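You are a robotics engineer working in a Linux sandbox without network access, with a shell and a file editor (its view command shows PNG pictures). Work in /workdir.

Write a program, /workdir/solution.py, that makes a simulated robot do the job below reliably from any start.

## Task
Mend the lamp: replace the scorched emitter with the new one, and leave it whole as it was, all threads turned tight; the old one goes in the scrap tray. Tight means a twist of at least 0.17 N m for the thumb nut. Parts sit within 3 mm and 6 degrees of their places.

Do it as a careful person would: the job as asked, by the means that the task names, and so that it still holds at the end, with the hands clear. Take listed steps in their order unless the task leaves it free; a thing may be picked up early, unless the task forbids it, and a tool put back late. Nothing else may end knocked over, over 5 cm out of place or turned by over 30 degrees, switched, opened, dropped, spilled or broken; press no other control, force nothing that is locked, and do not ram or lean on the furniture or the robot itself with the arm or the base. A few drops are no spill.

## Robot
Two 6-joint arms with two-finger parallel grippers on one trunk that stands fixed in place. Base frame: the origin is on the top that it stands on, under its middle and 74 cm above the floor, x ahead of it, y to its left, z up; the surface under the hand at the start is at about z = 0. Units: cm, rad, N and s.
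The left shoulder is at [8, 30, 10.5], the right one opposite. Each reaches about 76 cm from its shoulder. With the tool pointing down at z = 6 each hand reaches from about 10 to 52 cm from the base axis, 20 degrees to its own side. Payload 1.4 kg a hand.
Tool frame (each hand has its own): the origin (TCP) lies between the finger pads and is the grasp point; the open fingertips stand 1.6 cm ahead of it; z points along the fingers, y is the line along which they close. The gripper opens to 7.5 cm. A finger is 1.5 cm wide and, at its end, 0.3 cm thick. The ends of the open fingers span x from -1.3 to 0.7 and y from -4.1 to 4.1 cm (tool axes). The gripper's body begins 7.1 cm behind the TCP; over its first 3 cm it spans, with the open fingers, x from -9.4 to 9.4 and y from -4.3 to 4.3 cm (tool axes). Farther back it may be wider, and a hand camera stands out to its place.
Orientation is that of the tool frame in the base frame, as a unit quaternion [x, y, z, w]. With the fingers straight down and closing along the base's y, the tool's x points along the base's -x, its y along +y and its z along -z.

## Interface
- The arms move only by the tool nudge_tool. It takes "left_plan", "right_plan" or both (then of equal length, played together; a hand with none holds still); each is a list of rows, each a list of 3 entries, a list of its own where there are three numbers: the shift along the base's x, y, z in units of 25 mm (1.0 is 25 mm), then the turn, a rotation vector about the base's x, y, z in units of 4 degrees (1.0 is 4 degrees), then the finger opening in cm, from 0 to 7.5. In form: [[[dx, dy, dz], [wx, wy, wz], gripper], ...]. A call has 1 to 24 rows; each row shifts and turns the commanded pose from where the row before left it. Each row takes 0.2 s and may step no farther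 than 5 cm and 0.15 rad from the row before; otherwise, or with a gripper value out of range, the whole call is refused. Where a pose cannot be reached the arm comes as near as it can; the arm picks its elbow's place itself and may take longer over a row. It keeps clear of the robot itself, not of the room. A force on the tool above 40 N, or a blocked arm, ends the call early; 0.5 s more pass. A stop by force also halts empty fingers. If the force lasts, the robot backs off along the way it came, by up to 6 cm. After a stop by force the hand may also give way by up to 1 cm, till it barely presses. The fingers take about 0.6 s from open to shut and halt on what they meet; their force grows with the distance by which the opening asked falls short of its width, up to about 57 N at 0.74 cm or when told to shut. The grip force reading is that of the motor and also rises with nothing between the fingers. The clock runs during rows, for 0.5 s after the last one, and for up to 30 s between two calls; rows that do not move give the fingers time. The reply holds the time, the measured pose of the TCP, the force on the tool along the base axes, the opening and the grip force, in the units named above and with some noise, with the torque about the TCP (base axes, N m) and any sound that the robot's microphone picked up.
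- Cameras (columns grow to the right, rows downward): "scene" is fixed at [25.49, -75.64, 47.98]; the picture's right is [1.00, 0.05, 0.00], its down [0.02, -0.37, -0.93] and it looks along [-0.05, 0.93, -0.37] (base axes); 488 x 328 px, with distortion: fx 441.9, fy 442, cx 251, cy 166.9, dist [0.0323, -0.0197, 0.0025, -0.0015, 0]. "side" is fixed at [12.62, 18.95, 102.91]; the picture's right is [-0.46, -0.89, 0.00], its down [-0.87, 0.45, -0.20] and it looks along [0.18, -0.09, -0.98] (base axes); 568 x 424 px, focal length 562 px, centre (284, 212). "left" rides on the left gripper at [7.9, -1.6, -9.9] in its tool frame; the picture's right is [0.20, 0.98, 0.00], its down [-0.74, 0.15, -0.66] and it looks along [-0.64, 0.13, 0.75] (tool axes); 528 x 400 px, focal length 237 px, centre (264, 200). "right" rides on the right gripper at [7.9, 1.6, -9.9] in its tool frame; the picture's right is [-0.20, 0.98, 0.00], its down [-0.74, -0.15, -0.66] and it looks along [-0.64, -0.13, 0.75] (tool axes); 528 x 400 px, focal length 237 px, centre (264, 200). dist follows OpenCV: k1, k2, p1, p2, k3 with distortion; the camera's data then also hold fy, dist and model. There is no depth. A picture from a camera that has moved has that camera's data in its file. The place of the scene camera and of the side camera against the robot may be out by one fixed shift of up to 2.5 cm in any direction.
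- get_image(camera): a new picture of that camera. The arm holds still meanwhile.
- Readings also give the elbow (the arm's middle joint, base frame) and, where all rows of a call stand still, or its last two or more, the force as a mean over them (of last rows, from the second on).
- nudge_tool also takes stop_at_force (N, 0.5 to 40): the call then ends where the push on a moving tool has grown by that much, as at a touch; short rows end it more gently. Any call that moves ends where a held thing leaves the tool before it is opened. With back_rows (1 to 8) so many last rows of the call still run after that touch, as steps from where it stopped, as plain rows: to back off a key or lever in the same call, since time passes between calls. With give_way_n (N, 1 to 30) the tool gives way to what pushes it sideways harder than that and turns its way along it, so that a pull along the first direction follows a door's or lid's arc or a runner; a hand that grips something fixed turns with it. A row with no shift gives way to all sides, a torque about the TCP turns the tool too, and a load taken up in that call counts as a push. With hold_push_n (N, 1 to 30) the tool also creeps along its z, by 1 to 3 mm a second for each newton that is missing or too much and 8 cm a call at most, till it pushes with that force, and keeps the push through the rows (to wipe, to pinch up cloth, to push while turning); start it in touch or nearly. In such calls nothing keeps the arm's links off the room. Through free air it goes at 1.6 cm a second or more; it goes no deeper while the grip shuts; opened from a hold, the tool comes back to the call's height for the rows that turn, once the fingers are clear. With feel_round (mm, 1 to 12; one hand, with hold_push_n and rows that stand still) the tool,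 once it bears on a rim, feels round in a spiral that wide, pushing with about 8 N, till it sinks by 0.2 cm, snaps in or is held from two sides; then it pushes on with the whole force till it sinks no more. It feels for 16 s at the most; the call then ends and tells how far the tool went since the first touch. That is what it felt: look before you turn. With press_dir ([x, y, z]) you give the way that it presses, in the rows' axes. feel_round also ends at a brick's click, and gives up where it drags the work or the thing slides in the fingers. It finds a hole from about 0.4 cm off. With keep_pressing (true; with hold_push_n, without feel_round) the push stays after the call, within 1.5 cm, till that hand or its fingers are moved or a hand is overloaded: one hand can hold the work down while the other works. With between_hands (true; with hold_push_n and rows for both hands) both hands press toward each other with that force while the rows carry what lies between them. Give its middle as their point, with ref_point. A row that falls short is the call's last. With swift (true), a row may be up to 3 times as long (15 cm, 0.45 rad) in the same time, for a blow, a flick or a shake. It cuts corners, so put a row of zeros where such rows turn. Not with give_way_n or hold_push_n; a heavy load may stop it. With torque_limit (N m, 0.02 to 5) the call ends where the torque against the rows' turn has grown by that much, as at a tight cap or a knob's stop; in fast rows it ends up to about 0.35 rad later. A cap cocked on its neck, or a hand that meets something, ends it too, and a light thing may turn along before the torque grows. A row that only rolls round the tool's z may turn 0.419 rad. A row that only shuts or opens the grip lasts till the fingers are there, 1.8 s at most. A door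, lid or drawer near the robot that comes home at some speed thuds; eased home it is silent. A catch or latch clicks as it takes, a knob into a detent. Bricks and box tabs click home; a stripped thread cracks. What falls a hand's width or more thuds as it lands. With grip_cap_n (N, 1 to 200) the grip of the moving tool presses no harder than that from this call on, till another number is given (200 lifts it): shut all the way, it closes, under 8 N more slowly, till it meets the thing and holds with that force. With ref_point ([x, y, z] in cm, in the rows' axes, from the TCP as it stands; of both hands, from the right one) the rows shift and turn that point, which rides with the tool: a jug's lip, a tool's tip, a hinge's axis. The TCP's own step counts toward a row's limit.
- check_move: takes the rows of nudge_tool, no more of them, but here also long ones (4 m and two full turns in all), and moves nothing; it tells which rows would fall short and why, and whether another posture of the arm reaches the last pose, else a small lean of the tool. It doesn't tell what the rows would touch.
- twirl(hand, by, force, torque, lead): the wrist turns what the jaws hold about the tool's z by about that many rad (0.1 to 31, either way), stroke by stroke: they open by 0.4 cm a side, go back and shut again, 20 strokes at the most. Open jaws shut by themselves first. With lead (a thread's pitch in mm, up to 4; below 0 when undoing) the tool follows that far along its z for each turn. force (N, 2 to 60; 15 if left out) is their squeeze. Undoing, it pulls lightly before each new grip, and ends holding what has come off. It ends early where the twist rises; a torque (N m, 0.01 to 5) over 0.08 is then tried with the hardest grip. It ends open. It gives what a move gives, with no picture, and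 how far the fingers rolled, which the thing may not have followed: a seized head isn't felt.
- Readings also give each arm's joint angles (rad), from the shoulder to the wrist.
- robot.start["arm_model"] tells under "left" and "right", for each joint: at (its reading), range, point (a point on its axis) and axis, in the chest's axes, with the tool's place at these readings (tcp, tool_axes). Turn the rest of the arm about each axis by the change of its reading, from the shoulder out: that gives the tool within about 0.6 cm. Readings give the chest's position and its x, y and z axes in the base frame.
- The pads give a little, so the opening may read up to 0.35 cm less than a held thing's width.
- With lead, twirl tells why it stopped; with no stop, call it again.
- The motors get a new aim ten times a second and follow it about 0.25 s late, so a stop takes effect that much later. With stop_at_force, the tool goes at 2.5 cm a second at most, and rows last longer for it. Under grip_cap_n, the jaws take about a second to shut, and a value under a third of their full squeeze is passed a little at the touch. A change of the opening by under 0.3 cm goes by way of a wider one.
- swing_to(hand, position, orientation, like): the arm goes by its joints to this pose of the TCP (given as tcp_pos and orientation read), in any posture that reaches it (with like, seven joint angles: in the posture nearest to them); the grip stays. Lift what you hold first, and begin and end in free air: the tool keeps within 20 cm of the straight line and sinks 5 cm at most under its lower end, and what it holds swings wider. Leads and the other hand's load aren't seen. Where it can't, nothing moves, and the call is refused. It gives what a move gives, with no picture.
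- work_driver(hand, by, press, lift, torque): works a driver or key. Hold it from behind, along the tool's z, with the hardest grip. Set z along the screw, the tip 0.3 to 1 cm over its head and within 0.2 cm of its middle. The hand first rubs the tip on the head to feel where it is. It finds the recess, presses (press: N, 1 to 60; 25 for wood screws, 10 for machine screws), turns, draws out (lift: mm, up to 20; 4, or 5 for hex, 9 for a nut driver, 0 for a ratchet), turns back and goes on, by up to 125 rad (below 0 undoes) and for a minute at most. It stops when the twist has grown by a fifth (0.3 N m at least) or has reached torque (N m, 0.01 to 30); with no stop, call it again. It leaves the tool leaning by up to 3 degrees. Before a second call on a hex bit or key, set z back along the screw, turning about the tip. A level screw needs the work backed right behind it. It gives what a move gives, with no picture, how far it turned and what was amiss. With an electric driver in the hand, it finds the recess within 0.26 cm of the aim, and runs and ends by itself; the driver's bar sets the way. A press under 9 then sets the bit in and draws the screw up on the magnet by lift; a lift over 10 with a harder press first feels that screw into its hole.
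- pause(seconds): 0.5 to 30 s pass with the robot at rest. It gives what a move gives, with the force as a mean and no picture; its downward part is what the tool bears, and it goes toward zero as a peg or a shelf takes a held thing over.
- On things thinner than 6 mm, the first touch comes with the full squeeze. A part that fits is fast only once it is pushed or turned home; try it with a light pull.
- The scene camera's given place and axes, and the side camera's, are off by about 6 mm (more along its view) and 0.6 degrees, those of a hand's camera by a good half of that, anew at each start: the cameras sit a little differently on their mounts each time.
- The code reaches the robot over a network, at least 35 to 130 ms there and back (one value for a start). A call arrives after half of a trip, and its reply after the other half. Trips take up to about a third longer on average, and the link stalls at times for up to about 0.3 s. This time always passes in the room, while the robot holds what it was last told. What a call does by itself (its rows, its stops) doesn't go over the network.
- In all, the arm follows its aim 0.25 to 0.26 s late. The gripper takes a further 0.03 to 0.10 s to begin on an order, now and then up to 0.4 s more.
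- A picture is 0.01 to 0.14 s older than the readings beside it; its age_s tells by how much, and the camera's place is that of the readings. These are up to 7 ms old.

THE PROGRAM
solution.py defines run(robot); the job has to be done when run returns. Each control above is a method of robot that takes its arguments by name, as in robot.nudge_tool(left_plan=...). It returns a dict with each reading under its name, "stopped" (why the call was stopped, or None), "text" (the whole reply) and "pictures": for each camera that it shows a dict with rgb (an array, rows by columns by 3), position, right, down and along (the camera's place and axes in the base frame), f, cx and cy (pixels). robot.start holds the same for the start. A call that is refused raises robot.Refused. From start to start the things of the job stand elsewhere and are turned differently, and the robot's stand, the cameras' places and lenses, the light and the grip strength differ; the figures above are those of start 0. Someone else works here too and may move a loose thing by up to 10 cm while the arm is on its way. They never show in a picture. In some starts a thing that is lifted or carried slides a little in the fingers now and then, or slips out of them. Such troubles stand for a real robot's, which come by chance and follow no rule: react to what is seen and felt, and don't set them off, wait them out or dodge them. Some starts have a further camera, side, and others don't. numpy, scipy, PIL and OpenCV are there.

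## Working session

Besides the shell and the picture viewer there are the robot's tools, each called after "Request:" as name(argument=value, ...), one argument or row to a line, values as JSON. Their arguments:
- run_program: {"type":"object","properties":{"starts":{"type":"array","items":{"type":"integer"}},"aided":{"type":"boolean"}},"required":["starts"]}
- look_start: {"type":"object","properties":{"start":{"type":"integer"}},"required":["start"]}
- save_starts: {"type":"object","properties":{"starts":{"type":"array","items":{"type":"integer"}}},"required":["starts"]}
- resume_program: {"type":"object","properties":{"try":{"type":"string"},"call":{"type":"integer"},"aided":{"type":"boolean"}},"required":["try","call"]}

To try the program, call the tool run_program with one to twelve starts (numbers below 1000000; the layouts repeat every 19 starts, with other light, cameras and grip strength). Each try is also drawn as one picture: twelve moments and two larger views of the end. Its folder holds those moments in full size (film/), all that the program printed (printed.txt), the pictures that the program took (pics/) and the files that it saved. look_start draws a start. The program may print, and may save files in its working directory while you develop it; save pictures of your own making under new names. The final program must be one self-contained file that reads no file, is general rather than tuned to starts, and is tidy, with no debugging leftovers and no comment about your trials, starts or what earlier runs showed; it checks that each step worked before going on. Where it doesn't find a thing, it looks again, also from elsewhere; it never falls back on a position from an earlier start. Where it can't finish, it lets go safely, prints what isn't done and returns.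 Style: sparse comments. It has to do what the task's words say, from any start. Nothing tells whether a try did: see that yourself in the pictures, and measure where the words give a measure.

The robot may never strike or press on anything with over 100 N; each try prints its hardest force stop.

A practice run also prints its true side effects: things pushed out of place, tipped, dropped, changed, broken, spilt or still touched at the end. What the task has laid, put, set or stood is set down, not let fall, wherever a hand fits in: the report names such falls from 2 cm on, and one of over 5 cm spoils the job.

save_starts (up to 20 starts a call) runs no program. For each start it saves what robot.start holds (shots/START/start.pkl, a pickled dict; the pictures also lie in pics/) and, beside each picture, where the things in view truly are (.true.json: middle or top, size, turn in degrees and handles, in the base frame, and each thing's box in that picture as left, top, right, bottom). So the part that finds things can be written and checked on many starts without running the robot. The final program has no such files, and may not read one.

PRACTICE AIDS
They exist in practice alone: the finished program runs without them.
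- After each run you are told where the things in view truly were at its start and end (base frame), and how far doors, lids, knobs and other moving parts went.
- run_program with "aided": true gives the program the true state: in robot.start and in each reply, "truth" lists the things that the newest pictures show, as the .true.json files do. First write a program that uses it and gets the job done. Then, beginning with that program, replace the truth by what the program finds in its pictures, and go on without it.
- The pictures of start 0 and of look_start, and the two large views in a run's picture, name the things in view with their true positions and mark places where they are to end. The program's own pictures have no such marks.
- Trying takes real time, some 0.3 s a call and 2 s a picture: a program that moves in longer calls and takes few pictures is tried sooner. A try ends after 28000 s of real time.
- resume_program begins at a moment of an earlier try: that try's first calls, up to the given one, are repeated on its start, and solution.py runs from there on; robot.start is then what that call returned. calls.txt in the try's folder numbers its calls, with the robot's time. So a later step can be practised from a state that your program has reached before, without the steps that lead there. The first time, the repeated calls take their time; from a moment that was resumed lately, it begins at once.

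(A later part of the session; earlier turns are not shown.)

```bash
cd /workdir; cat $(find runs/012* -name out.txt) | cut -c1-170 | head -50
```

```text
 servo [-0.05  0.05 -0.15] [ 0.11  0.49 -0.16] 0.79
 servo [0.07 0.08 0.02] [ 0.2  -0.15  0.1 ] 0.8
0 t 9.5 tool [ 0.03 -0.13  9.18] nut [-0.    3.41  7.2 ] 0.63 [([33.8, 22.9, 7.9], -90.0, 0), ([33.8, 16.1, 7.9], -90.0, 0)]
    end [0.19 0.24 9.44] 1.24 (2.24, 47.5) pull [-0.13 -0.07  0.04] [-1.5, -0.3, -7.3] ['time_s: 14.9']
1 t 19.2 tool [ 0.06 -0.04  9.26] nut [0.   3.4  7.27] 0.66 [([33.8, 22.9, 8.0], 82.0, 0), ([33.8, 16.1, 7.9], -90.0, 0)]
    end [0.21 0.2  9.45] 1.24 (2.27, 52.4) pull [-0.11  0.04  0.02] [-2.2, -0.3, -7.4] ['time_s: 24.6']
2 t 28.9 tool [ 0.02 -0.11  9.46] nut [0.01 3.4  7.29] 0.65 [([33.8, 22.9, 8.0], -107.0, 0), ([33.8, 16.1, 7.9], -90.0, 0)]
    end [0.18 0.19 9.37] 1.24 (2.27, 52.9) pull [-0.09  0.04  0.05] [-0.4, -1.6, -7.5] ['time_s: 35.6']
3 t 39.9 tool [ 0.04 -0.2   9.48] nut [0.   3.4  7.35] 0.65 [([33.8, 22.9, 8.1], 63.0, 0), ([33.8, 16.1, 7.9], -90.0, 0)]
    end [0.13 0.23 9.49] 1.24 (2.24, 42.7) pull [-0.05  0.03  0.04] [-0.2, -0.3, -8.4] ['time_s: 46.7']
4 t 51.0 tool [ 0.08 -0.16  9.49] nut [0.   3.4  7.39] 0.65 [([33.8, 22.9, 8.1], -125.0, 0), ([33.8, 16.1, 7.9], -90.0, 0)]
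    end [0.16 0.17 9.42] 1.24 (2.27, 53.5) pull [-0.08  0.02  0.05] [-0.6, -2.0, -5.7] ['time_s: 57.8']
5 t 62.4 tool [ 0.17 -0.07  9.52] nut [0.01 3.4  7.46] 0.63 [([33.8, 22.9, 8.2], 46.0, 0), ([33.8, 16.1, 7.9], -90.0, 0)]
    end [0.16 0.15 9.71] 1.23 (2.27, 53.6) pull [-0.06 -0.02  0.09] [-1.4, -0.9, -8.2] ['time_s: 69.1']
6 t 73.5 tool [ 0.1  -0.08  9.57] nut [0.01 3.4  7.5 ] 0.66 [([33.8, 22.9, 8.2], -143.0, 0), ([33.8, 16.1, 7.9], -90.0, 0)]
    end [0.14 0.15 9.73] 1.24 (2.24, 47.5) pull [-0.05  0.06  0.11] [-1.1, -0.9, -7.2] ['time_s: 80.2']
7 t 84.5 tool [ 0.05 -0.16  9.61] nut [0.01 3.4  7.55] 0.66 [([33.8, 22.9, 8.3], 27.0, 0), ([33.8, 16.1, 7.9], -90.0, 0)]
    end [0.2  0.18 9.76] 1.23 (2.24, 52.5) pull [-0.1   0.04 -0.  ] [-2.5, -1.0, -8.2] ['time_s: 91.1']
8 t 95.6 tool [0.11 0.   9.56] nut [0.01 3.4  7.6 ] 0.65 [([33.8, 22.9, 8.3], -161.0, 0), ([33.8, 16.1, 7.9], -90.0, 0)]
    end [0.14 0.13 9.71] 1.24 (2.27, 53.4) pull [-0.07  0.1   0.05] [-0.1, -0.9, -7.9] ['time_s: 101.1']
9 t 105.4 tool [ 0.11 -0.04  9.76] nut [0.01 3.4  7.63] 0.65 [([33.8, 22.9, 8.4], 10.0, 0), ([33.8, 16.1, 7.9], -90.0, 0)]
    end [0.16 0.24 9.77] 1.24 (2.24, 53.6) pull [-0.1  -0.03  0.05] [-0.8, -0.3, -7.0] ['time_s: 112.1']
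10 t 116.3 tool [ 0.2  -0.1   9.71] nut [0.01 3.4  7.69] 0.66 [([33.8, 22.9, 8.4], -179.0, 0), ([33.8, 16.1, 7.9], -90.0, 0)]
    end [0.24 0.24 9.92] 1.25 (2.24, 48.3) pull [-0.14  0.01  0.03] [-1.2, -1.0, -7.9] ['time_s: 123.0']
11 t 127.3 tool [ 0.08 -0.06  9.8 ] nut [0.   3.4  7.74] 0.62 [([33.8, 22.9, 8.5], -7.0, 0), ([33.8, 16.1, 7.9], -90.0, 0)]
    end [0.21 0.26 9.95] 1.24 (2.27, 53.2) pull [-0.09  0.01  0.03] [-1.1, -1.8, -6.5] ['time_s: 132.8']
12 t 137.1 tool [ 0.02 -0.07  9.86] nut [0.01 3.4  7.79] 0.65 [([33.8, 22.9, 8.5], 164.0, 0), ([33.8, 16.1, 7.9], -90.0, 0)]
    end [ 0.2   0.23 10.04] 1.25 (2.27, 52.7) pull [-0.13  0.    0.18] [-0.5, -0.5, -3.2] ['time_s: 142.4']
13 t 146.8 tool [ 0.14 -0.    9.92] nut [-0.01  3.4   7.83] 0.62 [([33.8, 22.9, 8.5], -25.0, 0), ([33.8, 16.1, 7.9], -90.0, 0)]
    end [ 0.24  0.17 10.1 ] 1.24 (2.24, 47.0) pull [-0.19  0.04  0.17] [-1.2, -1.0, -1.6] ['time_s: 153.5']
14 t 157.8 tool [ 0.06  0.01 10.04] nut [0.   3.4  7.84] 0.65 [([33.8, 22.9, 8.5], 148.0, 0), ([33.8, 16.1, 7.9], -90.0, 0)]
    end [ 0.17  0.2  10.01] 1.25 (2.24, 53.3) pull [-0.06  0.06  0.12] [-1.8, -0.3, -3.0] ['time_s: 164.5']
15 t 168.8 tool [ 0.14  0.01 10.04] nut [-0.    3.4   7.84] 0.66 [([33.8, 22.9, 8.5], -40.0, 0), ([33.8, 16.1, 7.9], -90.0, 0)]
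    end [ 0.21  0.13 10.09] 1.24 (2.27, 52.9) pull [-0.2   0.08  0.28] [-1.1, -0.1, -3.0] ['time_s: 175.6']
16 t 179.9 tool [0.07 0.05 9.91] nut [0.01 3.4  7.79] 0.64 [([33.8, 22.9, 8.5], 133.0, 0), ([33.8, 16.1, 7.9], -90.0, 0)]
    end [0.2  0.21 9.99] 1.25 (2.27, 52.9) pull [-0.12  0.06  0.23] [-1.3, -0.5, -2.9] ['time_s: 186.6']
17 t 191.0 tool [-0.02  0.06  9.95] nut [0.  3.4 7.8] 0.63 [([33.8, 22.9, 8.5], -55.0, 0), ([33.8, 16.1, 7.9], -90.0, 0)]
    end [0.18 0.21 9.85] 1.25 (2.24, 42.0) pull [-0.11  0.02  0.15] [0.2, -1.1, -0.5] ['time_s: 197.7']
18 t 202.1 tool [0.15 0.08 9.91] nut [0.   3.4  7.84] 0.67 [([33.8, 22.9, 8.5], 117.0, 0), ([33.8, 16.1, 7.9], -90.0, 0)]
    end [ 0.23  0.25 10.03] 1.25 (2.27, 53.0) pull [-0.17  0.01  0.08] [-0.7, -0.2, -1.8] ['time_s: 208.7']
19 t 213.0 tool [ 0.1  -0.08  9.93] nut [0.   3.4  7.84] 0.63 [([33.8, 22.9, 8.5], -71.0, 0), ([33.8, 16.1, 7.9], -90.0, 0)]
    end [ 0.19  0.15 10.12] 1.25 (2.27, 53.0) pull [-0.14 -0.05  0.25] [-0.1, 0.0, -2.9] ['time_s: 219.7']
20 t 224.0 tool [0.04 0.11 9.88] nut [0.02 3.4  7.8 ] 0.65 [([33.8, 22.9, 8.5], 98.0, 0), ([33.8, 16.1, 7.9], -90.0, 0)]
    end [ 0.16  0.18 10.04] 1.25 (2.24, 46.8) pull [-0.12  0.04  0.12] [-0.9, -0.7, -1.3] ['time_s: 230.7']
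21 t 234.9 tool [0.12 0.03 9.9 ] nut [-0.01  3.4   7.83] 0.61 [([33.8, 22.9, 8.5], -90.0, 0), ([33.8, 16.1, 7.9], -90.0, 0)]
    end [ 0.2   0.23 10.04] 1.25 (2.24, 47.6) pull [-0.13  0.03  0.03] [-1.1, 0.2, -3.2] ['time_s: 241.6']
22 t 246.0 tool [ 0.08 -0.02  9.9 ] nut [-0.    3.4   7.84] 0.62 [([33.8, 22.9, 8.5], 82.0, 0), ([33.8, 16.1, 7.9], -90.0, 0)]
    end [ 0.16  0.16 10.04] 1.25 (2.27, 52.6) pull [-0.12  0.01  0.08] [0.2, 0.0, -4.0] ['time_s: 251.4']
23 t 255.7 tool [0.11 0.07 9.92] nut [0.02 3.4  7.83] 0.66 [([33.8, 22.9, 8.5], -106.0, 0), ([33.8, 16.1, 7.9], -90.0, 0)]
    end [ 0.14  0.16 10.01] 1.25 (2.27, 53.4) pull [-0.1   0.02  0.05] [-0.5, 0.1, -2.8] ['time_s: 262.4']
```

```bash
cd /workdir; ls; cat src/a_geom.py src/b_vision.py
```

```text
an1.py
an2.py
b2.py
base.py
body.py
build.sh
dev.py
fing.pkl
kin.py
logw.py
mont.py
pics
runs
shots
solution.py
src
start0
summ.py
tb.py
tile.py
util.py
z1.py
z2.py
z3.py
z4.py
z5.py
"""Replaces the scorched emitter of the UV lamp. Lengths in cm, angles in rad, poses as 4x4 matrices."""
import itertools

import cv2
import numpy as np
from scipy.spatial import ConvexHull
from scipy.spatial.transform import Rotation

DEG = np.pi / 180
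X, Y, Z = np.eye(3)


# ---------------------------------------------------------------- geometry

def rot(vector):
    return cv2.Rodrigues(np.asarray(vector, float))[0]


def rotvec(R):
    return Rotation.from_matrix(R).as_rotvec()


def pose(p=(0, 0, 0), R=np.eye(3)):
    T = np.eye(4)
    T[:3, :3], T[:3, 3] = R, p
    return T


def flat(x, y, z=0.0, yaw=0.0):
    return pose((x, y, z), rot(yaw * Z))


def inv(T):
    return pose(-T[:3, :3].T @ T[:3, 3], T[:3, :3].T)


def apply(T, points):
    return np.asarray(points, float) @ T[:3, :3].T + T[:3, 3]


def step(twist):
    return pose(twist[:3], rot(twist[3:]))


def twist_of(T):
    return np.r_[T[:3, 3], rotvec(T[:3, :3])]


def raised(T, height):
    return pose(height * Z) @ T


def yaw_of(T):
    return np.arctan2(T[1, 0], T[0, 0])


def tilt_of(T):
    return np.arccos(np.clip(T[2, 2], -1, 1))


def wrap(angle):
    return (angle + np.pi) % (2 * np.pi) - np.pi


def unit(v):
    return v / np.maximum(np.linalg.norm(v, axis=-1, keepdims=True), 1e-9)


def norm(v):
    return np.linalg.norm(v, axis=-1)


def corners(low, high):
    return np.array(list(itertools.product(*zip(low, high))), float)


class Solid:
    """A convex body."""

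    def __init__(self, points):
        self.points = np.asarray(points, float)
        planes = np.unique(ConvexHull(self.points).equations.round(6), axis=0)
        self.normals, self.offsets = planes[:, :3], planes[:, 3]

    def distance(self, points):
        return (points @ self.normals.T + self.offsets).max(axis=-1)

    def hides(self, eye, points, margin):
        a = points @ self.normals.T + self.offsets - margin
        b = eye @ self.normals.T + self.offsets - margin
        t = a / np.where(abs(a - b) < 1e-9, 1e-9, a - b)
        enter = np.where(a > 0, np.where(b > 0, 9, t), 0).max(axis=1)
        leave = np.where((b > 0) & (a <= 0), t, 1).min(axis=1)
        return enter < leave


# ---------------------------------------------------------------- edge models

BLURS = (2.5, 1.4, 0.8, 0.55)


class Model:
    """Edges, round outlines and the solids that may hide them."""

    def __init__(self):
        self.edges = np.zeros((0, 7))  # point, tangent, weight
        self.rounds = np.zeros((0, 8))  # point on the axis, axis, signed radius, weight
        self.solids = []

    def line(self, a, b, n, weight=1.0):
        a, b = np.array(a, float), np.array(b, float)
        points = a + ((np.arange(n) + 0.7) / (n + 0.4))[:, None] * (b - a)
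        self.edges = np.vstack([self.edges, np.c_[points, np.tile(np.r_[unit(b - a), weight], (n, 1))]])
        return self

    def rectangle(self, hx, hy, z, nx, ny, weight=1.0):
        for s in (-1, 1):
            self.line((-hx, s * hy, z), (hx, s * hy, z), nx, weight)
            self.line((s * hx, -hy, z), (s * hx, hy, z), ny, weight)
        return self

    def uprights(self, hx, hy, z0, z1, n, weight=1.0):
        for x, y in itertools.product((-hx, hx), (-hy, hy)):
            self.line((x, y, z0), (x, y, z1), n, weight)
        return self

    def circle(self, x, y, z, radius, n, weight=1.0):
        a = np.arange(n) * 2 * np.pi / n
        c, s, one = np.cos(a), np.sin(a), np.ones(n)
        self.edges = np.vstack([self.edges, np.c_[x + radius * c, y + radius * s, z * one, -s, c, 0 * one, weight * one]])
        return self

    def block(self, hx, hy, z0, z1):
        self.solids.append(Solid(corners((-hx, -hy, z0), (hx, hy, z1))))
        return self

    def rod(self, a, b, radius, n, weight=1.0):
        a, b = np.array(a, float), np.array(b, float)
        axis = unit(b - a)
        points = a + ((np.arange(n) + 0.5) / max(n, 1))[:, None] * (b - a)
        for r in (-radius, radius):
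            self.rounds = np.vstack([self.rounds, np.c_[points, np.tile(np.r_[axis, r, weight], (n, 1))]])
        u = unit(np.cross(axis, X))
        ring = radius * np.array([rot(axis * k * np.pi / 8) @ u for k in range(16)])
        self.solids.append(Solid(np.vstack([a + ring, b + ring])))
        return self

    def plus(self, other, T):
        both = Model()
        for kind in ('edges', 'rounds'):
            rows = getattr(other, kind).copy()
            rows[:, :3], rows[:, 3:6] = apply(T, rows[:, :3]), rows[:, 3:6] @ T[:3, :3].T
            setattr(both, kind, np.vstack([getattr(self, kind), rows]))
        both.solids = self.solids + [Solid(apply(T, s.points)) for s in other.solids]
        return both

    def samples(self, eye):
        centre, axis, radius = self.rounds[:, :3], self.rounds[:, 3:6], self.rounds[:, 6:7]
        toward = eye - centre
        toward -= axis * (toward * axis).sum(axis=1, keepdims=True)
        sine = np.clip(abs(radius) / norm(toward)[:, None], 0, 0.9)
        rim = centre + abs(radius) * sine * unit(toward) + radius * np.sqrt(1 - sine ** 2) * np.cross(axis, unit(toward))
        return np.vstack([self.edges, np.c_[rim, axis, self.rounds[:, 7]]])


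class Fit:
    def __init__(self, T, score=0.0, support=0.0, count=0, cov=np.eye(6)):
        self.T, self.score, self.support, self.count, self.cov = T, score, support, count, cov


class Picture:
    """A camera picture. Poses given to it are in the camera's frame: x right, y down, z along."""

    def __init__(self, data):
        self.rgb = np.asarray(data['rgb'], np.float32)
        self.f, self.centre = float(data['f']), np.array([data['cx'], data['cy']]) - 0.5
        if data.get('dist') is not None:
            K = np.array([[self.f, 0, self.centre[0]], [0, self.f, self.centre[1]], [0, 0, 1]])
            self.rgb = cv2.undistort(self.rgb, K, np.asarray(data['dist'], float))
        axes = np.array([data['right'], data['down'], data['along']], float).T
        self.told = pose(data['position'], Rotation.from_matrix(axes).as_matrix())
        self.size = np.array(self.rgb.shape[1::-1])
        self.soft = cv2.GaussianBlur(self.rgb, (0, 0), 0.7)
        self.gx = cv2.Scharr(self.soft, -1, 1, 0, scale=1 / 32)
        self.gy = cv2.Scharr(self.soft, -1, 0, 1, scale=1 / 32)
        self.blind = np.zeros(self.rgb.shape[:2], np.uint8)
        self.rough = None

    def project(self, points):
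        return self.f * points[..., :2] / np.maximum(points[..., 2:], 0.2) + self.centre

    def rays(self, pixels):
        pixels = np.asarray(pixels, float)
        return np.concatenate([(pixels - self.centre) / self.f, np.ones(pixels.shape[:-1] + (1,))], axis=-1)

    def open_to_view(self, points):
        uv = self.project(points)
        inside = (points[:, 2] > 1) & (uv > 2).all(axis=1) & (uv < self.size - 3).all(axis=1)
        at = np.clip(uv.round().astype(int), 0, self.size - 1)
        return inside & (self.blind[at[:, 1], at[:, 0]] == 0)

    def visible(self, model, T, others=()):
        eye = inv(T)[:3, 3]
        rows = model.samples(eye)
        points = apply(T, rows[:, :3])
        keep = self.open_to_view(points)
        for solid in model.solids:
            keep &= ~solid.hides(eye, rows[:, :3], -0.004)
        for other, place in others:
            back = inv(place)
            for solid in other.solids:
                keep &= ~solid.hides(back[:3, 3], apply(back, points), 0.08)
        return rows, keep

    def normals(self, rows, T):
        uv = self.project(apply(T, rows[:, :3]))
        along = unit(self.project(apply(T, rows[:, :3] + 0.01 * rows[:, 3:6])) - uv)
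        return uv, along[:, ::-1] * (1, -1)

    def strength(self, uv, normal, offsets):
        """How strong an edge that runs across each normal is, at these offsets along it."""
        along = normal[:, ::-1] * (-1, 1)
        gx = gy = 0
        for aside in (-1.0, 0.0, 1.0):
            at = ((uv + aside * along)[:, None] + offsets[None, :, None] * normal[:, None]).astype(np.float32)
            gx = gx + cv2.remap(self.gx, at, None, cv2.INTER_CUBIC) / 3
            gy = gy + cv2.remap(self.gy, at, None, cv2.INTER_CUBIC) / 3
        nx, ny = normal[:, 0, None, None], normal[:, 1, None, None]
        return norm(gx * nx + gy * ny), norm(gy * nx - gx * ny)

    def crossings(self, uv, normal, reach):
        """Offsets and merits of the best few edges near each sample."""
        offsets = np.arange(-reach, reach + 0.01, 0.5)
        across, askew = self.strength(uv, normal, offsets)
        before, here, after = across[:, :-2], across[:, 1:-1], across[:, 2:]
        merit = edge_merit(here, askew[:, 1:-1]) * ((here > before) & (here >= after))
        where = offsets[1:-1] + 0.25 * (after - before) / np.maximum(2 * here - before - after, 1e-6) * (merit > 0)
        best = np.argsort(-merit, axis=1)[:, :4]
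        return np.take_along_axis(where, best, 1), np.take_along_axis(merit, best, 1)

    def jacobian(self, rows, T, normal):
        points = apply(T, rows[:, :3])
        depth = points[:, 2:]
        slope = np.c_[normal, -(normal * points[:, :2]).sum(axis=1, keepdims=True) / depth] * self.f / depth
        slope = slope @ T[:3, :3]
        return np.c_[slope, np.cross(rows[:, :3], slope)]

    def scores(self, rows, poses):
        """A rough match of these edge samples for each of many poses, good to about two pixels."""
        if self.rough is None:
            self.rough = [2 * cv2.GaussianBlur(g, (0, 0), 1.3) for g in (self.gx, self.gy)]
        result = []
        for part in np.array_split(np.asarray(poses), 1 + len(poses) * len(rows) // 100000):
            turned = part[:, :3, :3].transpose(0, 2, 1)
            points = rows[:, :3] @ turned + part[:, None, :3, 3]
            uv = self.project(points)
            along = unit(self.project(points + 0.01 * rows[:, 3:6] @ turned) - uv).astype(np.float32)
            gx, gy = (cv2.remap(g, uv.astype(np.float32), None, cv2.INTER_LINEAR) for g in self.rough)
            tx, ty = along[..., :1], along[..., 1:]
            result.append(edge_merit(norm(gx * ty - gy * tx), norm(gx * tx + gy * ty)) @ rows[:, 6])
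        return np.concatenate(result) / rows[:, 6].sum()

    def refine(self, model, T, prior, stiffness, others=(), blurs=BLURS):
        return refine([(self, model, others)], T, prior, stiffness, blurs)

    def shifts(self, model, T, reach, others=(), count=3):
        """The model's best places within so many pixels, as poses."""
        rows, keep = self.visible(model, T, others)
        rows = rows[keep][::1 + keep.sum() // 300]
        if len(rows) < 8:
            return [T]
        uv, normal = self.normals(rows, T)
        span = int(1.5 * reach) + 1
        merit = edge_merit(*self.strength(uv, normal, np.arange(-span, span + 1.0))) * rows[:, 6:]
        grid = np.stack(np.meshgrid(*[np.arange(-reach, reach + 1)] * 2), axis=-1)
        score = merit[np.arange(len(rows)), (grid @ normal.T).round().astype(int) + span].sum(axis=-1).astype(np.float32)
        score = score - cv2.GaussianBlur(score, (0, 0), 3)
        peaks = np.argwhere(score == cv2.dilate(score, np.ones((5, 5), np.uint8)))
        peaks = sorted(peaks, key=lambda p: -score[tuple(p)])[:count]
        middle = apply(T, rows[:, :3].mean(axis=0))
        moved = [unit(self.rays(self.project(middle) + grid[tuple(p)])) * norm(middle) for p in peaks]
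        return [pose(m - middle) @ T for m in moved]

    def locate(self, model, prior, stiffness, others=(), reach=12, count=3):
        starts = [prior] + self.shifts(model, prior, reach, others, count)
        return max((self.refine(model, T, prior, stiffness, others) for T in starts), key=lambda fit: fit.score)


def refine(sights, T, prior, stiffness, blurs=BLURS):
    """Pulls models onto the edges of their pictures; stiffness is the inverse covariance about the prior pose."""
    for blur in blurs:
        found = []
        for picture, model, others in sights:
            rows, keep = picture.visible(model, T, others)
            if keep.sum() >= 8:
                start, normal = picture.normals(rows[keep], T)
                found.append((picture, rows[keep], start, normal, *picture.crossings(start, normal, np.ceil(2 + 2 * blur))))
        if not found:
            return Fit(T)
        for _ in range(4):
            away = twist_of(inv(prior) @ T)
            H, pull, hits, total = stiffness.copy(), -stiffness @ away, 0.0, 0.0
            for picture, rows, start, normal, where, merit in found:
                miss = where - ((picture.project(apply(T, rows[:, :3])) - start) * normal).sum(axis=1, keepdims=True)
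                belief = merit * np.exp(-0.5 * (miss / blur) ** 2)
                share = belief / (belief.sum(axis=1, keepdims=True) + 0.15) * rows[:, 6:] / blur ** 2
                J = picture.jacobian(rows, T, normal)
                H += J.T @ (J * share.sum(axis=1, keepdims=True))
                pull += J.T @ (share * miss).sum(axis=1)
                hits += (merit * np.exp(-0.5 * (miss / 0.7) ** 2)).max(axis=1) @ rows[:, 6]
                total += rows[:, 6].sum()
            T = T @ step(np.linalg.solve(H, pull))
    return Fit(T, hits - 0.3 * total - 0.25 * away @ stiffness @ away, hits / total, total, np.linalg.inv(H))


def edge_merit(across, askew):
    clean = np.maximum(across - 1.2 * askew - 1.0, 0)
    return clean / (clean + 3.0)


def springs(shift, turn):
    return np.diag(1 / np.r_[np.broadcast_to(shift, 3), np.broadcast_to(turn, 3)] ** 2)
```

```bash
cd /workdir; cat src/c_models.py src/d_arm.py
```

```text
# ---------------------------------------------------------------- shapes of the gripper

FINGER_FRONT = ((0.63, 0.281, 1.45), (0.64, 0.752, -1.2), (0.665, 0.929, -1.7), (0.665, 1.603, -3.3), (0.673, 2.225, -4.8))
FINGER_BACK = ((-0.764, 0.017, 1.202), (-1.864, 0.026, -0.023), (-3.464, 0.135, -1.823), (-5.064, 0.239, -3.61))
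# Cuts through a finger: z, x from, x to, y from, y to.
FINGER_CUTS = ((1.6, -0.45, 0.62, 0.0, 0.27), (-1.3, -3.0, 0.68, 0.08, 0.78), (-4.0, -5.5, 0.75, 0.2, 1.9),
               (-5.2, -10.0, 0.8, 0.25, 2.4), (-7.1, -10.0, 0.85, 0.3, 2.7))
TIP = 1.6


def finger_edges(gap, side):
    model = Model()
    for s in (-1, 1):
        def at(x, y, z):
            return x, s * (y + gap / 2), z
        for a, b, n in zip(FINGER_FRONT, FINGER_FRONT[1:], (20, 4, 14, 14)):
            model.line(at(*a), at(*b), n)
        if gap / 2 + 1.65 * s * side > 1:
            for a, b in zip(FINGER_BACK, FINGER_BACK[1:]):
                model.line(at(*a), at(*b), 10)
        model.line(at(0.56, 0.08, 1.57), at(0.56, 0.2, 1.57), 3, 3.0)
        model.line(at(0.56, -0.022, 1.0), at(0.87, 0.277, -5.6), 20, 0.3)
    model.line((0.612, side * (gap / 2 - 3.1), -6.382), (0.612, side * (gap / 2 - 1.8), -6.382), 12)
    return model.line((0.649, -side * (gap / 2 + 0.8), -6.19), (0.649, -side * (gap / 2 + 2.3), -6.19), 12)


def finger_hulls(gap):
    cuts = [corners((x0, y0 + gap / 2, z), (x1, y1 + gap / 2, z))[::2] for z, x0, x1, y0, y1 in FINGER_CUTS]
    return [np.vstack(pair) * (1, s, 1) for s in (-1, 1) for pair in zip(cuts, cuts[1:])]


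def mask_gripper(picture, tool, gap):
    for hull in finger_hulls(gap) + [corners((-10, -4.4, -11), (0.9, 4.4, -6.3))]:
        outline = cv2.convexHull(picture.project(apply(tool, hull)).round().astype(np.int32))
        cv2.fillConvexPoly(picture.blind, outline, 1)
    picture.blind = cv2.dilate(picture.blind, cv2.getStructuringElement(cv2.MORPH_ELLIPSE, (5, 5)))


def find_mount(shots, told, side):
    """The tool's pose in the hand camera's frame, from the fingers' outlines at known openings."""
    sights = [(picture, finger_edges(gap, side), ()) for picture, gap in shots]
    tries = told @ np.array([pose(d) for d in itertools.product(np.arange(-1.2, 1.21, 0.15), repeat=3)])
    scores = sum(picture.scores(model.edges[::2], tries) for picture, model, _ in sights)
    about_lens = np.eye(6)
    about_lens[:3, 3:] = -np.cross(inv(told)[:3, 3], np.eye(3)).T
    stiffness = about_lens.T @ springs(0.1, 0.002) @ about_lens
    return max((refine(sights, tries[i], told, stiffness) for i in np.argsort(-scores)[:3]), key=lambda fit: fit.support)


# ---------------------------------------------------------------- shapes of the lamp

STUD_Y, SINK_TOP, FRAME_FOOT, NUT_FOOT = 3.4, 5.0, 6.2, 7.2


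def body_model():
    model = Model().rectangle(3.97, 7.47, 0.75, 24, 36).block(3.97, 7.47, 0, 0.75)
    for x, y in itertools.product((-3.01, 3.01), (-6.61, 6.61)):
        model.circle(x, y, 1.04, 0.437, 10).circle(x, y, 1.04, 0.145, 6)
    model.rectangle(2.8, 4.79, 4.99, 16, 24).uprights(2.8, 4.79, 0.75, 4.99, 8).block(2.8, 4.79, 0.75, 4.99)
    for s in (-1, 1):
        model.line((-2.8, s * 4.79, 0.75), (2.8, s * 4.79, 0.75), 16).line((-2.83, s * 3.11, 4.06), (-2.83, s * 3.11, 4.96), 3)
    return model.line((-2.83, -3.11, 4.06), (-2.83, 3.11, 4.06), 14)


def frame_model():
    model = Model().rectangle(2.19, 4.595, 1.0, 16, 30).rectangle(2.19, 4.595, 0.02, 16, 30).block(2.19, 4.595, 0.02, 1.0)
    return model.uprights(2.19, 4.595, 0, 1.0, 3).circle(0, 0, 1.0, 1.54, 36)


def nut_model():
    model = Model().circle(0, 0, 1.51, 1.207, 36).circle(0, 0, 0.49, 1.207, 36).circle(0, 0, 1.51, 0.307, 12)
    return model.rod((0, 0, 0.49), (0, 0, 1.51), 1.207, 4)


BODY, FRAME, NUT = body_model(), frame_model(), nut_model()


# ---------------------------------------------------------------- one arm

JOINTS = [0, 1, 3, 4, 5, 6]
DOWN = pose(R=np.diag([-1.0, 1.0, -1.0]))
# A joint rests under a command of SAG from its angle, and trails a moving command by DRAG.
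SAG = np.array([0, -0.004, -0.002, -0.001, 0, 0])
DRAG = np.array([0.008, 0.019, 0.015, 0.015, 0.013, 0.012])
# A command held for one row moves a joint by KICK_GAIN times what it has beyond KICK.
KICK = np.array([0.014, 0.032, 0.026, 0.022, 0.020, 0.019])
KICK_GAIN = np.array([0.3, 0.65, 0.7, 0.38, 0.38, 0.42])


class Trouble(Exception):
    pass


def downward(p, heading, lean=0.0):
    """The fingers point down, the camera looks toward the heading; lean swings the fingertips that way."""
    return flat(*p, heading) @ pose(R=rot(-lean * Y)) @ DOWN


def heading_of(T):
    return np.arctan2(-T[0, 1], T[1, 1])


class Arm:
    """Joint-wise control through the tool's rows, so that each joint's friction can be allowed for."""

    def __init__(self, robot, name):
        self.robot, self.name = robot, name
        self.side = 1 if name == 'left' else -1
        model, chest = robot.start['arm_model'][name], np.array(robot.start['chest position'])
        self.zero, self.limits = np.array(model['at'])[JOINTS], np.array(model['range'])[JOINTS]
        self.points, self.axes = np.array(model['point'])[JOINTS] + chest, unit(np.array(model['axis'])[JOINTS])
        self.home = pose(model['tcp'] + chest, Rotation.from_matrix(np.array(model['tool_axes']).T).as_matrix())
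        self.foot = self.points[0, :2]
        self.bias = np.zeros(6)
        self.kick = {1: KICK.copy(), -1: KICK.copy()}
        self.read(robot.start)
        self.sent, self.opening = self.forward(self.q), min(self.gap, 7.5)
        self.mount = inv(Picture(robot.start['pictures'][name]).told) @ self.sent

    def read(self, reply):
        self.reply = reply
        self.q = np.array(reply[self.name + '_joint angles'])[JOINTS]
        self.gap = reply[self.name + '_finger_gap']
        return reply

    def chain(self, q):
        R, t, axes, points = np.eye(3), np.zeros(3), np.empty((6, 3)), np.empty((6, 3))
        for i in range(6):
            axes[i], points[i] = R @ self.axes[i], R @ self.points[i] + t
            R = R @ rot(self.axes[i] * (q[i] - self.zero[i]))
            t = points[i] - R @ self.points[i]
        return pose(t, R) @ self.home, axes, points

    def forward(self, q):
        return self.chain(q)[0]

    def jacobian(self, q, point=(0, 0, 0)):
        T, axes, points = self.chain(q)
        return T, np.vstack([np.cross(axes, apply(T, point) - points).T, axes.T])

    def tool(self):
        return self.forward(self.q + self.bias)

    def bearing(self, p):
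        return np.arctan2(p[1] - self.foot[1], p[0] - self.foot[0])

    def solve(self, T, seed=None):
        """The joint readings at which the tool truly has this pose, or None."""
        if seed is None:
            bearing = self.bearing(apply(T, apply(inv(self.home), self.points[5])))
            q = self.zero.copy()
            q[0] = bearing * np.sign(self.axes[0, 2])
            q[5] = wrap(heading_of(T) - bearing) * np.sign(self.axes[5, 2])
        else:
            q = seed + self.bias
        for _ in range(20):
            now, J = self.jacobian(q)
            miss = np.r_[T[:3, 3] - now[:3, 3], cv2.Rodrigues(T[:3, :3] @ now[:3, :3].T)[0].ravel()]
            if abs(miss).max() < 1e-4:
                return q - self.bias
            change = np.linalg.solve(J.T @ J + 1e-9 * np.eye(6), J.T @ miss)
            q = q + change / max(1, abs(change).max() / 0.4)
        return None

    def room(self, q):
        """How far the joints are from their ends and the elbow from straight."""
        if q is None:
            return -1.0
        return min((q - self.limits[:, 0]).min(), (self.limits[:, 1] - q).min(), (q[2] - 0.3) / 2)

    def send(self, commands, opening=None, **options):
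        """Plays joint commands, one a row, after the fingers have gone to the opening."""
        rows, stride = [], 3 if options.get('swift') else 1
        if opening is not None:
            self.opening = float(opening)
            rows.append([[0, 0, 0], [0, 0, 0], self.opening])
        for q in commands:
            T = self.forward(np.clip(q + SAG, self.limits[:, 0] + 0.02, self.limits[:, 1] - 0.02))
            shift, turn = T[:3, 3] - self.sent[:3, 3], rotvec(T[:3, :3] @ self.sent[:3, :3].T)
            n = 1 + int(max(norm(shift) / 4.9, norm(turn) / 0.148) / stride)
            rows += [[(shift / 2.5 / n).tolist(), (turn / DEG / 4 / n).tolist(), float(self.opening)]] * n
            self.sent = T
        for i in range(0, len(rows), 24):
            reply = self.read(self.robot.nudge_tool(**{self.name + '_plan': rows[i:i + 24]}, **options))
            if reply['stopped']:
                self.relax()
                return reply
        return reply

    def relax(self):
        """Puts the command where the arm stands."""
        self.sent = self.forward(self.q + SAG)
        self.read(self.robot.swing_to(hand=self.name, position=self.sent[:3, 3].tolist(), like=np.insert(self.q, 2, 0).tolist(),
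                                      orientation=Rotation.from_matrix(self.sent[:3, :3]).as_quat().tolist()))

    def fingers(self, opening, **options):
        return self.send([], opening, **options)

    def follow(self, path, rest=2, **options):
        commands, lead = [], np.zeros(6)
        for before, q in zip([self.q] + path, path):
            lead = np.clip(lead + (q - before) / 0.005, -1, 1)
            commands.append(q + DRAG * lead)
        return self.send(commands + commands[-1:] * rest, **options)

    def between(self, A, B, pace=3.0):
        """Poses from A to B, round the arm's foot."""
        def spread(T):
            bearing, heading = self.bearing(T[:3, 3]), heading_of(T)
            lean = rotvec(rot(-heading * Z) @ (T @ DOWN)[:3, :3])
            return np.r_[bearing, norm(T[:2, 3] - self.foot), T[2, 3], bearing + wrap(heading - bearing), lean]
        a, b = spread(A), spread(B)
        n = 1 + int(max(norm(B[:3, 3] - A[:3, 3]) / pace, norm(b[3:] - a[3:]) / 0.13))
        return [flat(*(self.foot + v[1] * np.array([np.cos(v[0]), np.sin(v[0])])), v[2], v[3]) @ pose(R=rot(v[4:])) @ DOWN
                for v in np.linspace(a, b, n + 1)[1:]]

    def move(self, *stops, pace=3.0, **options):
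        path, q = [], self.q
        for A, B in zip((self.tool(),) + stops, stops):
            for T in self.between(A, B, pace):
                q = self.solve(T, q)
                if q is None:
                    raise Trouble('a pose is out of reach')
                path.append(q)
        return self.follow(path, **options)

    def hop(self, change):
        """Moves each joint by a small angle: far ones by a held command, near ones by a short kick."""
        start, way = self.q, np.sign(change)
        far = abs(change) > np.array([0.007, 0.014, 0.014, 0.012, 0.012, 0.012])
        held = np.where(far, change + way * (DRAG + 0.002), 0)
        kick = np.where(far, held, way * np.where(way > 0, self.kick[1], self.kick[-1]) + change / KICK_GAIN)
        self.send([start + held] * (3 if far.any() else 1) + [start + kick, start + change])
        short = (start + change - self.q) * way / KICK_GAIN
        for i in np.flatnonzero((way != 0) & ~far):
            table = self.kick[int(way[i])]
            table[i] = np.clip(table[i] + 0.3 * np.clip(short[i], -0.012, 0.012), 0.55 * KICK[i], 1.8 * KICK[i])

    def correct(self, T, point=(0, 0, 0), height=0.15, lean=0.9 * DEG):
        """One hop toward T. The wrist, which takes finer steps, alone places the point if height and lean allow."""
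        now, J = self.jacobian(self.q + self.bias, point)
        miss = np.r_[apply(T, point) - apply(now, point), rotvec(T[:3, :3] @ now[:3, :3].T)]
        change = np.r_[0, 0, 0, np.linalg.solve(J[[0, 1, 5], 3:], miss[[0, 1, 5]])]
        left = miss - J @ change
        if abs(left[2]) > height or norm(left[3:5]) > lean:
            change = np.linalg.solve(J, miss)
        self.hop(np.where(abs(change) > (0.0015, 0.002, 0.002, 0.0008, 0.001, 0.003), change, 0))
```

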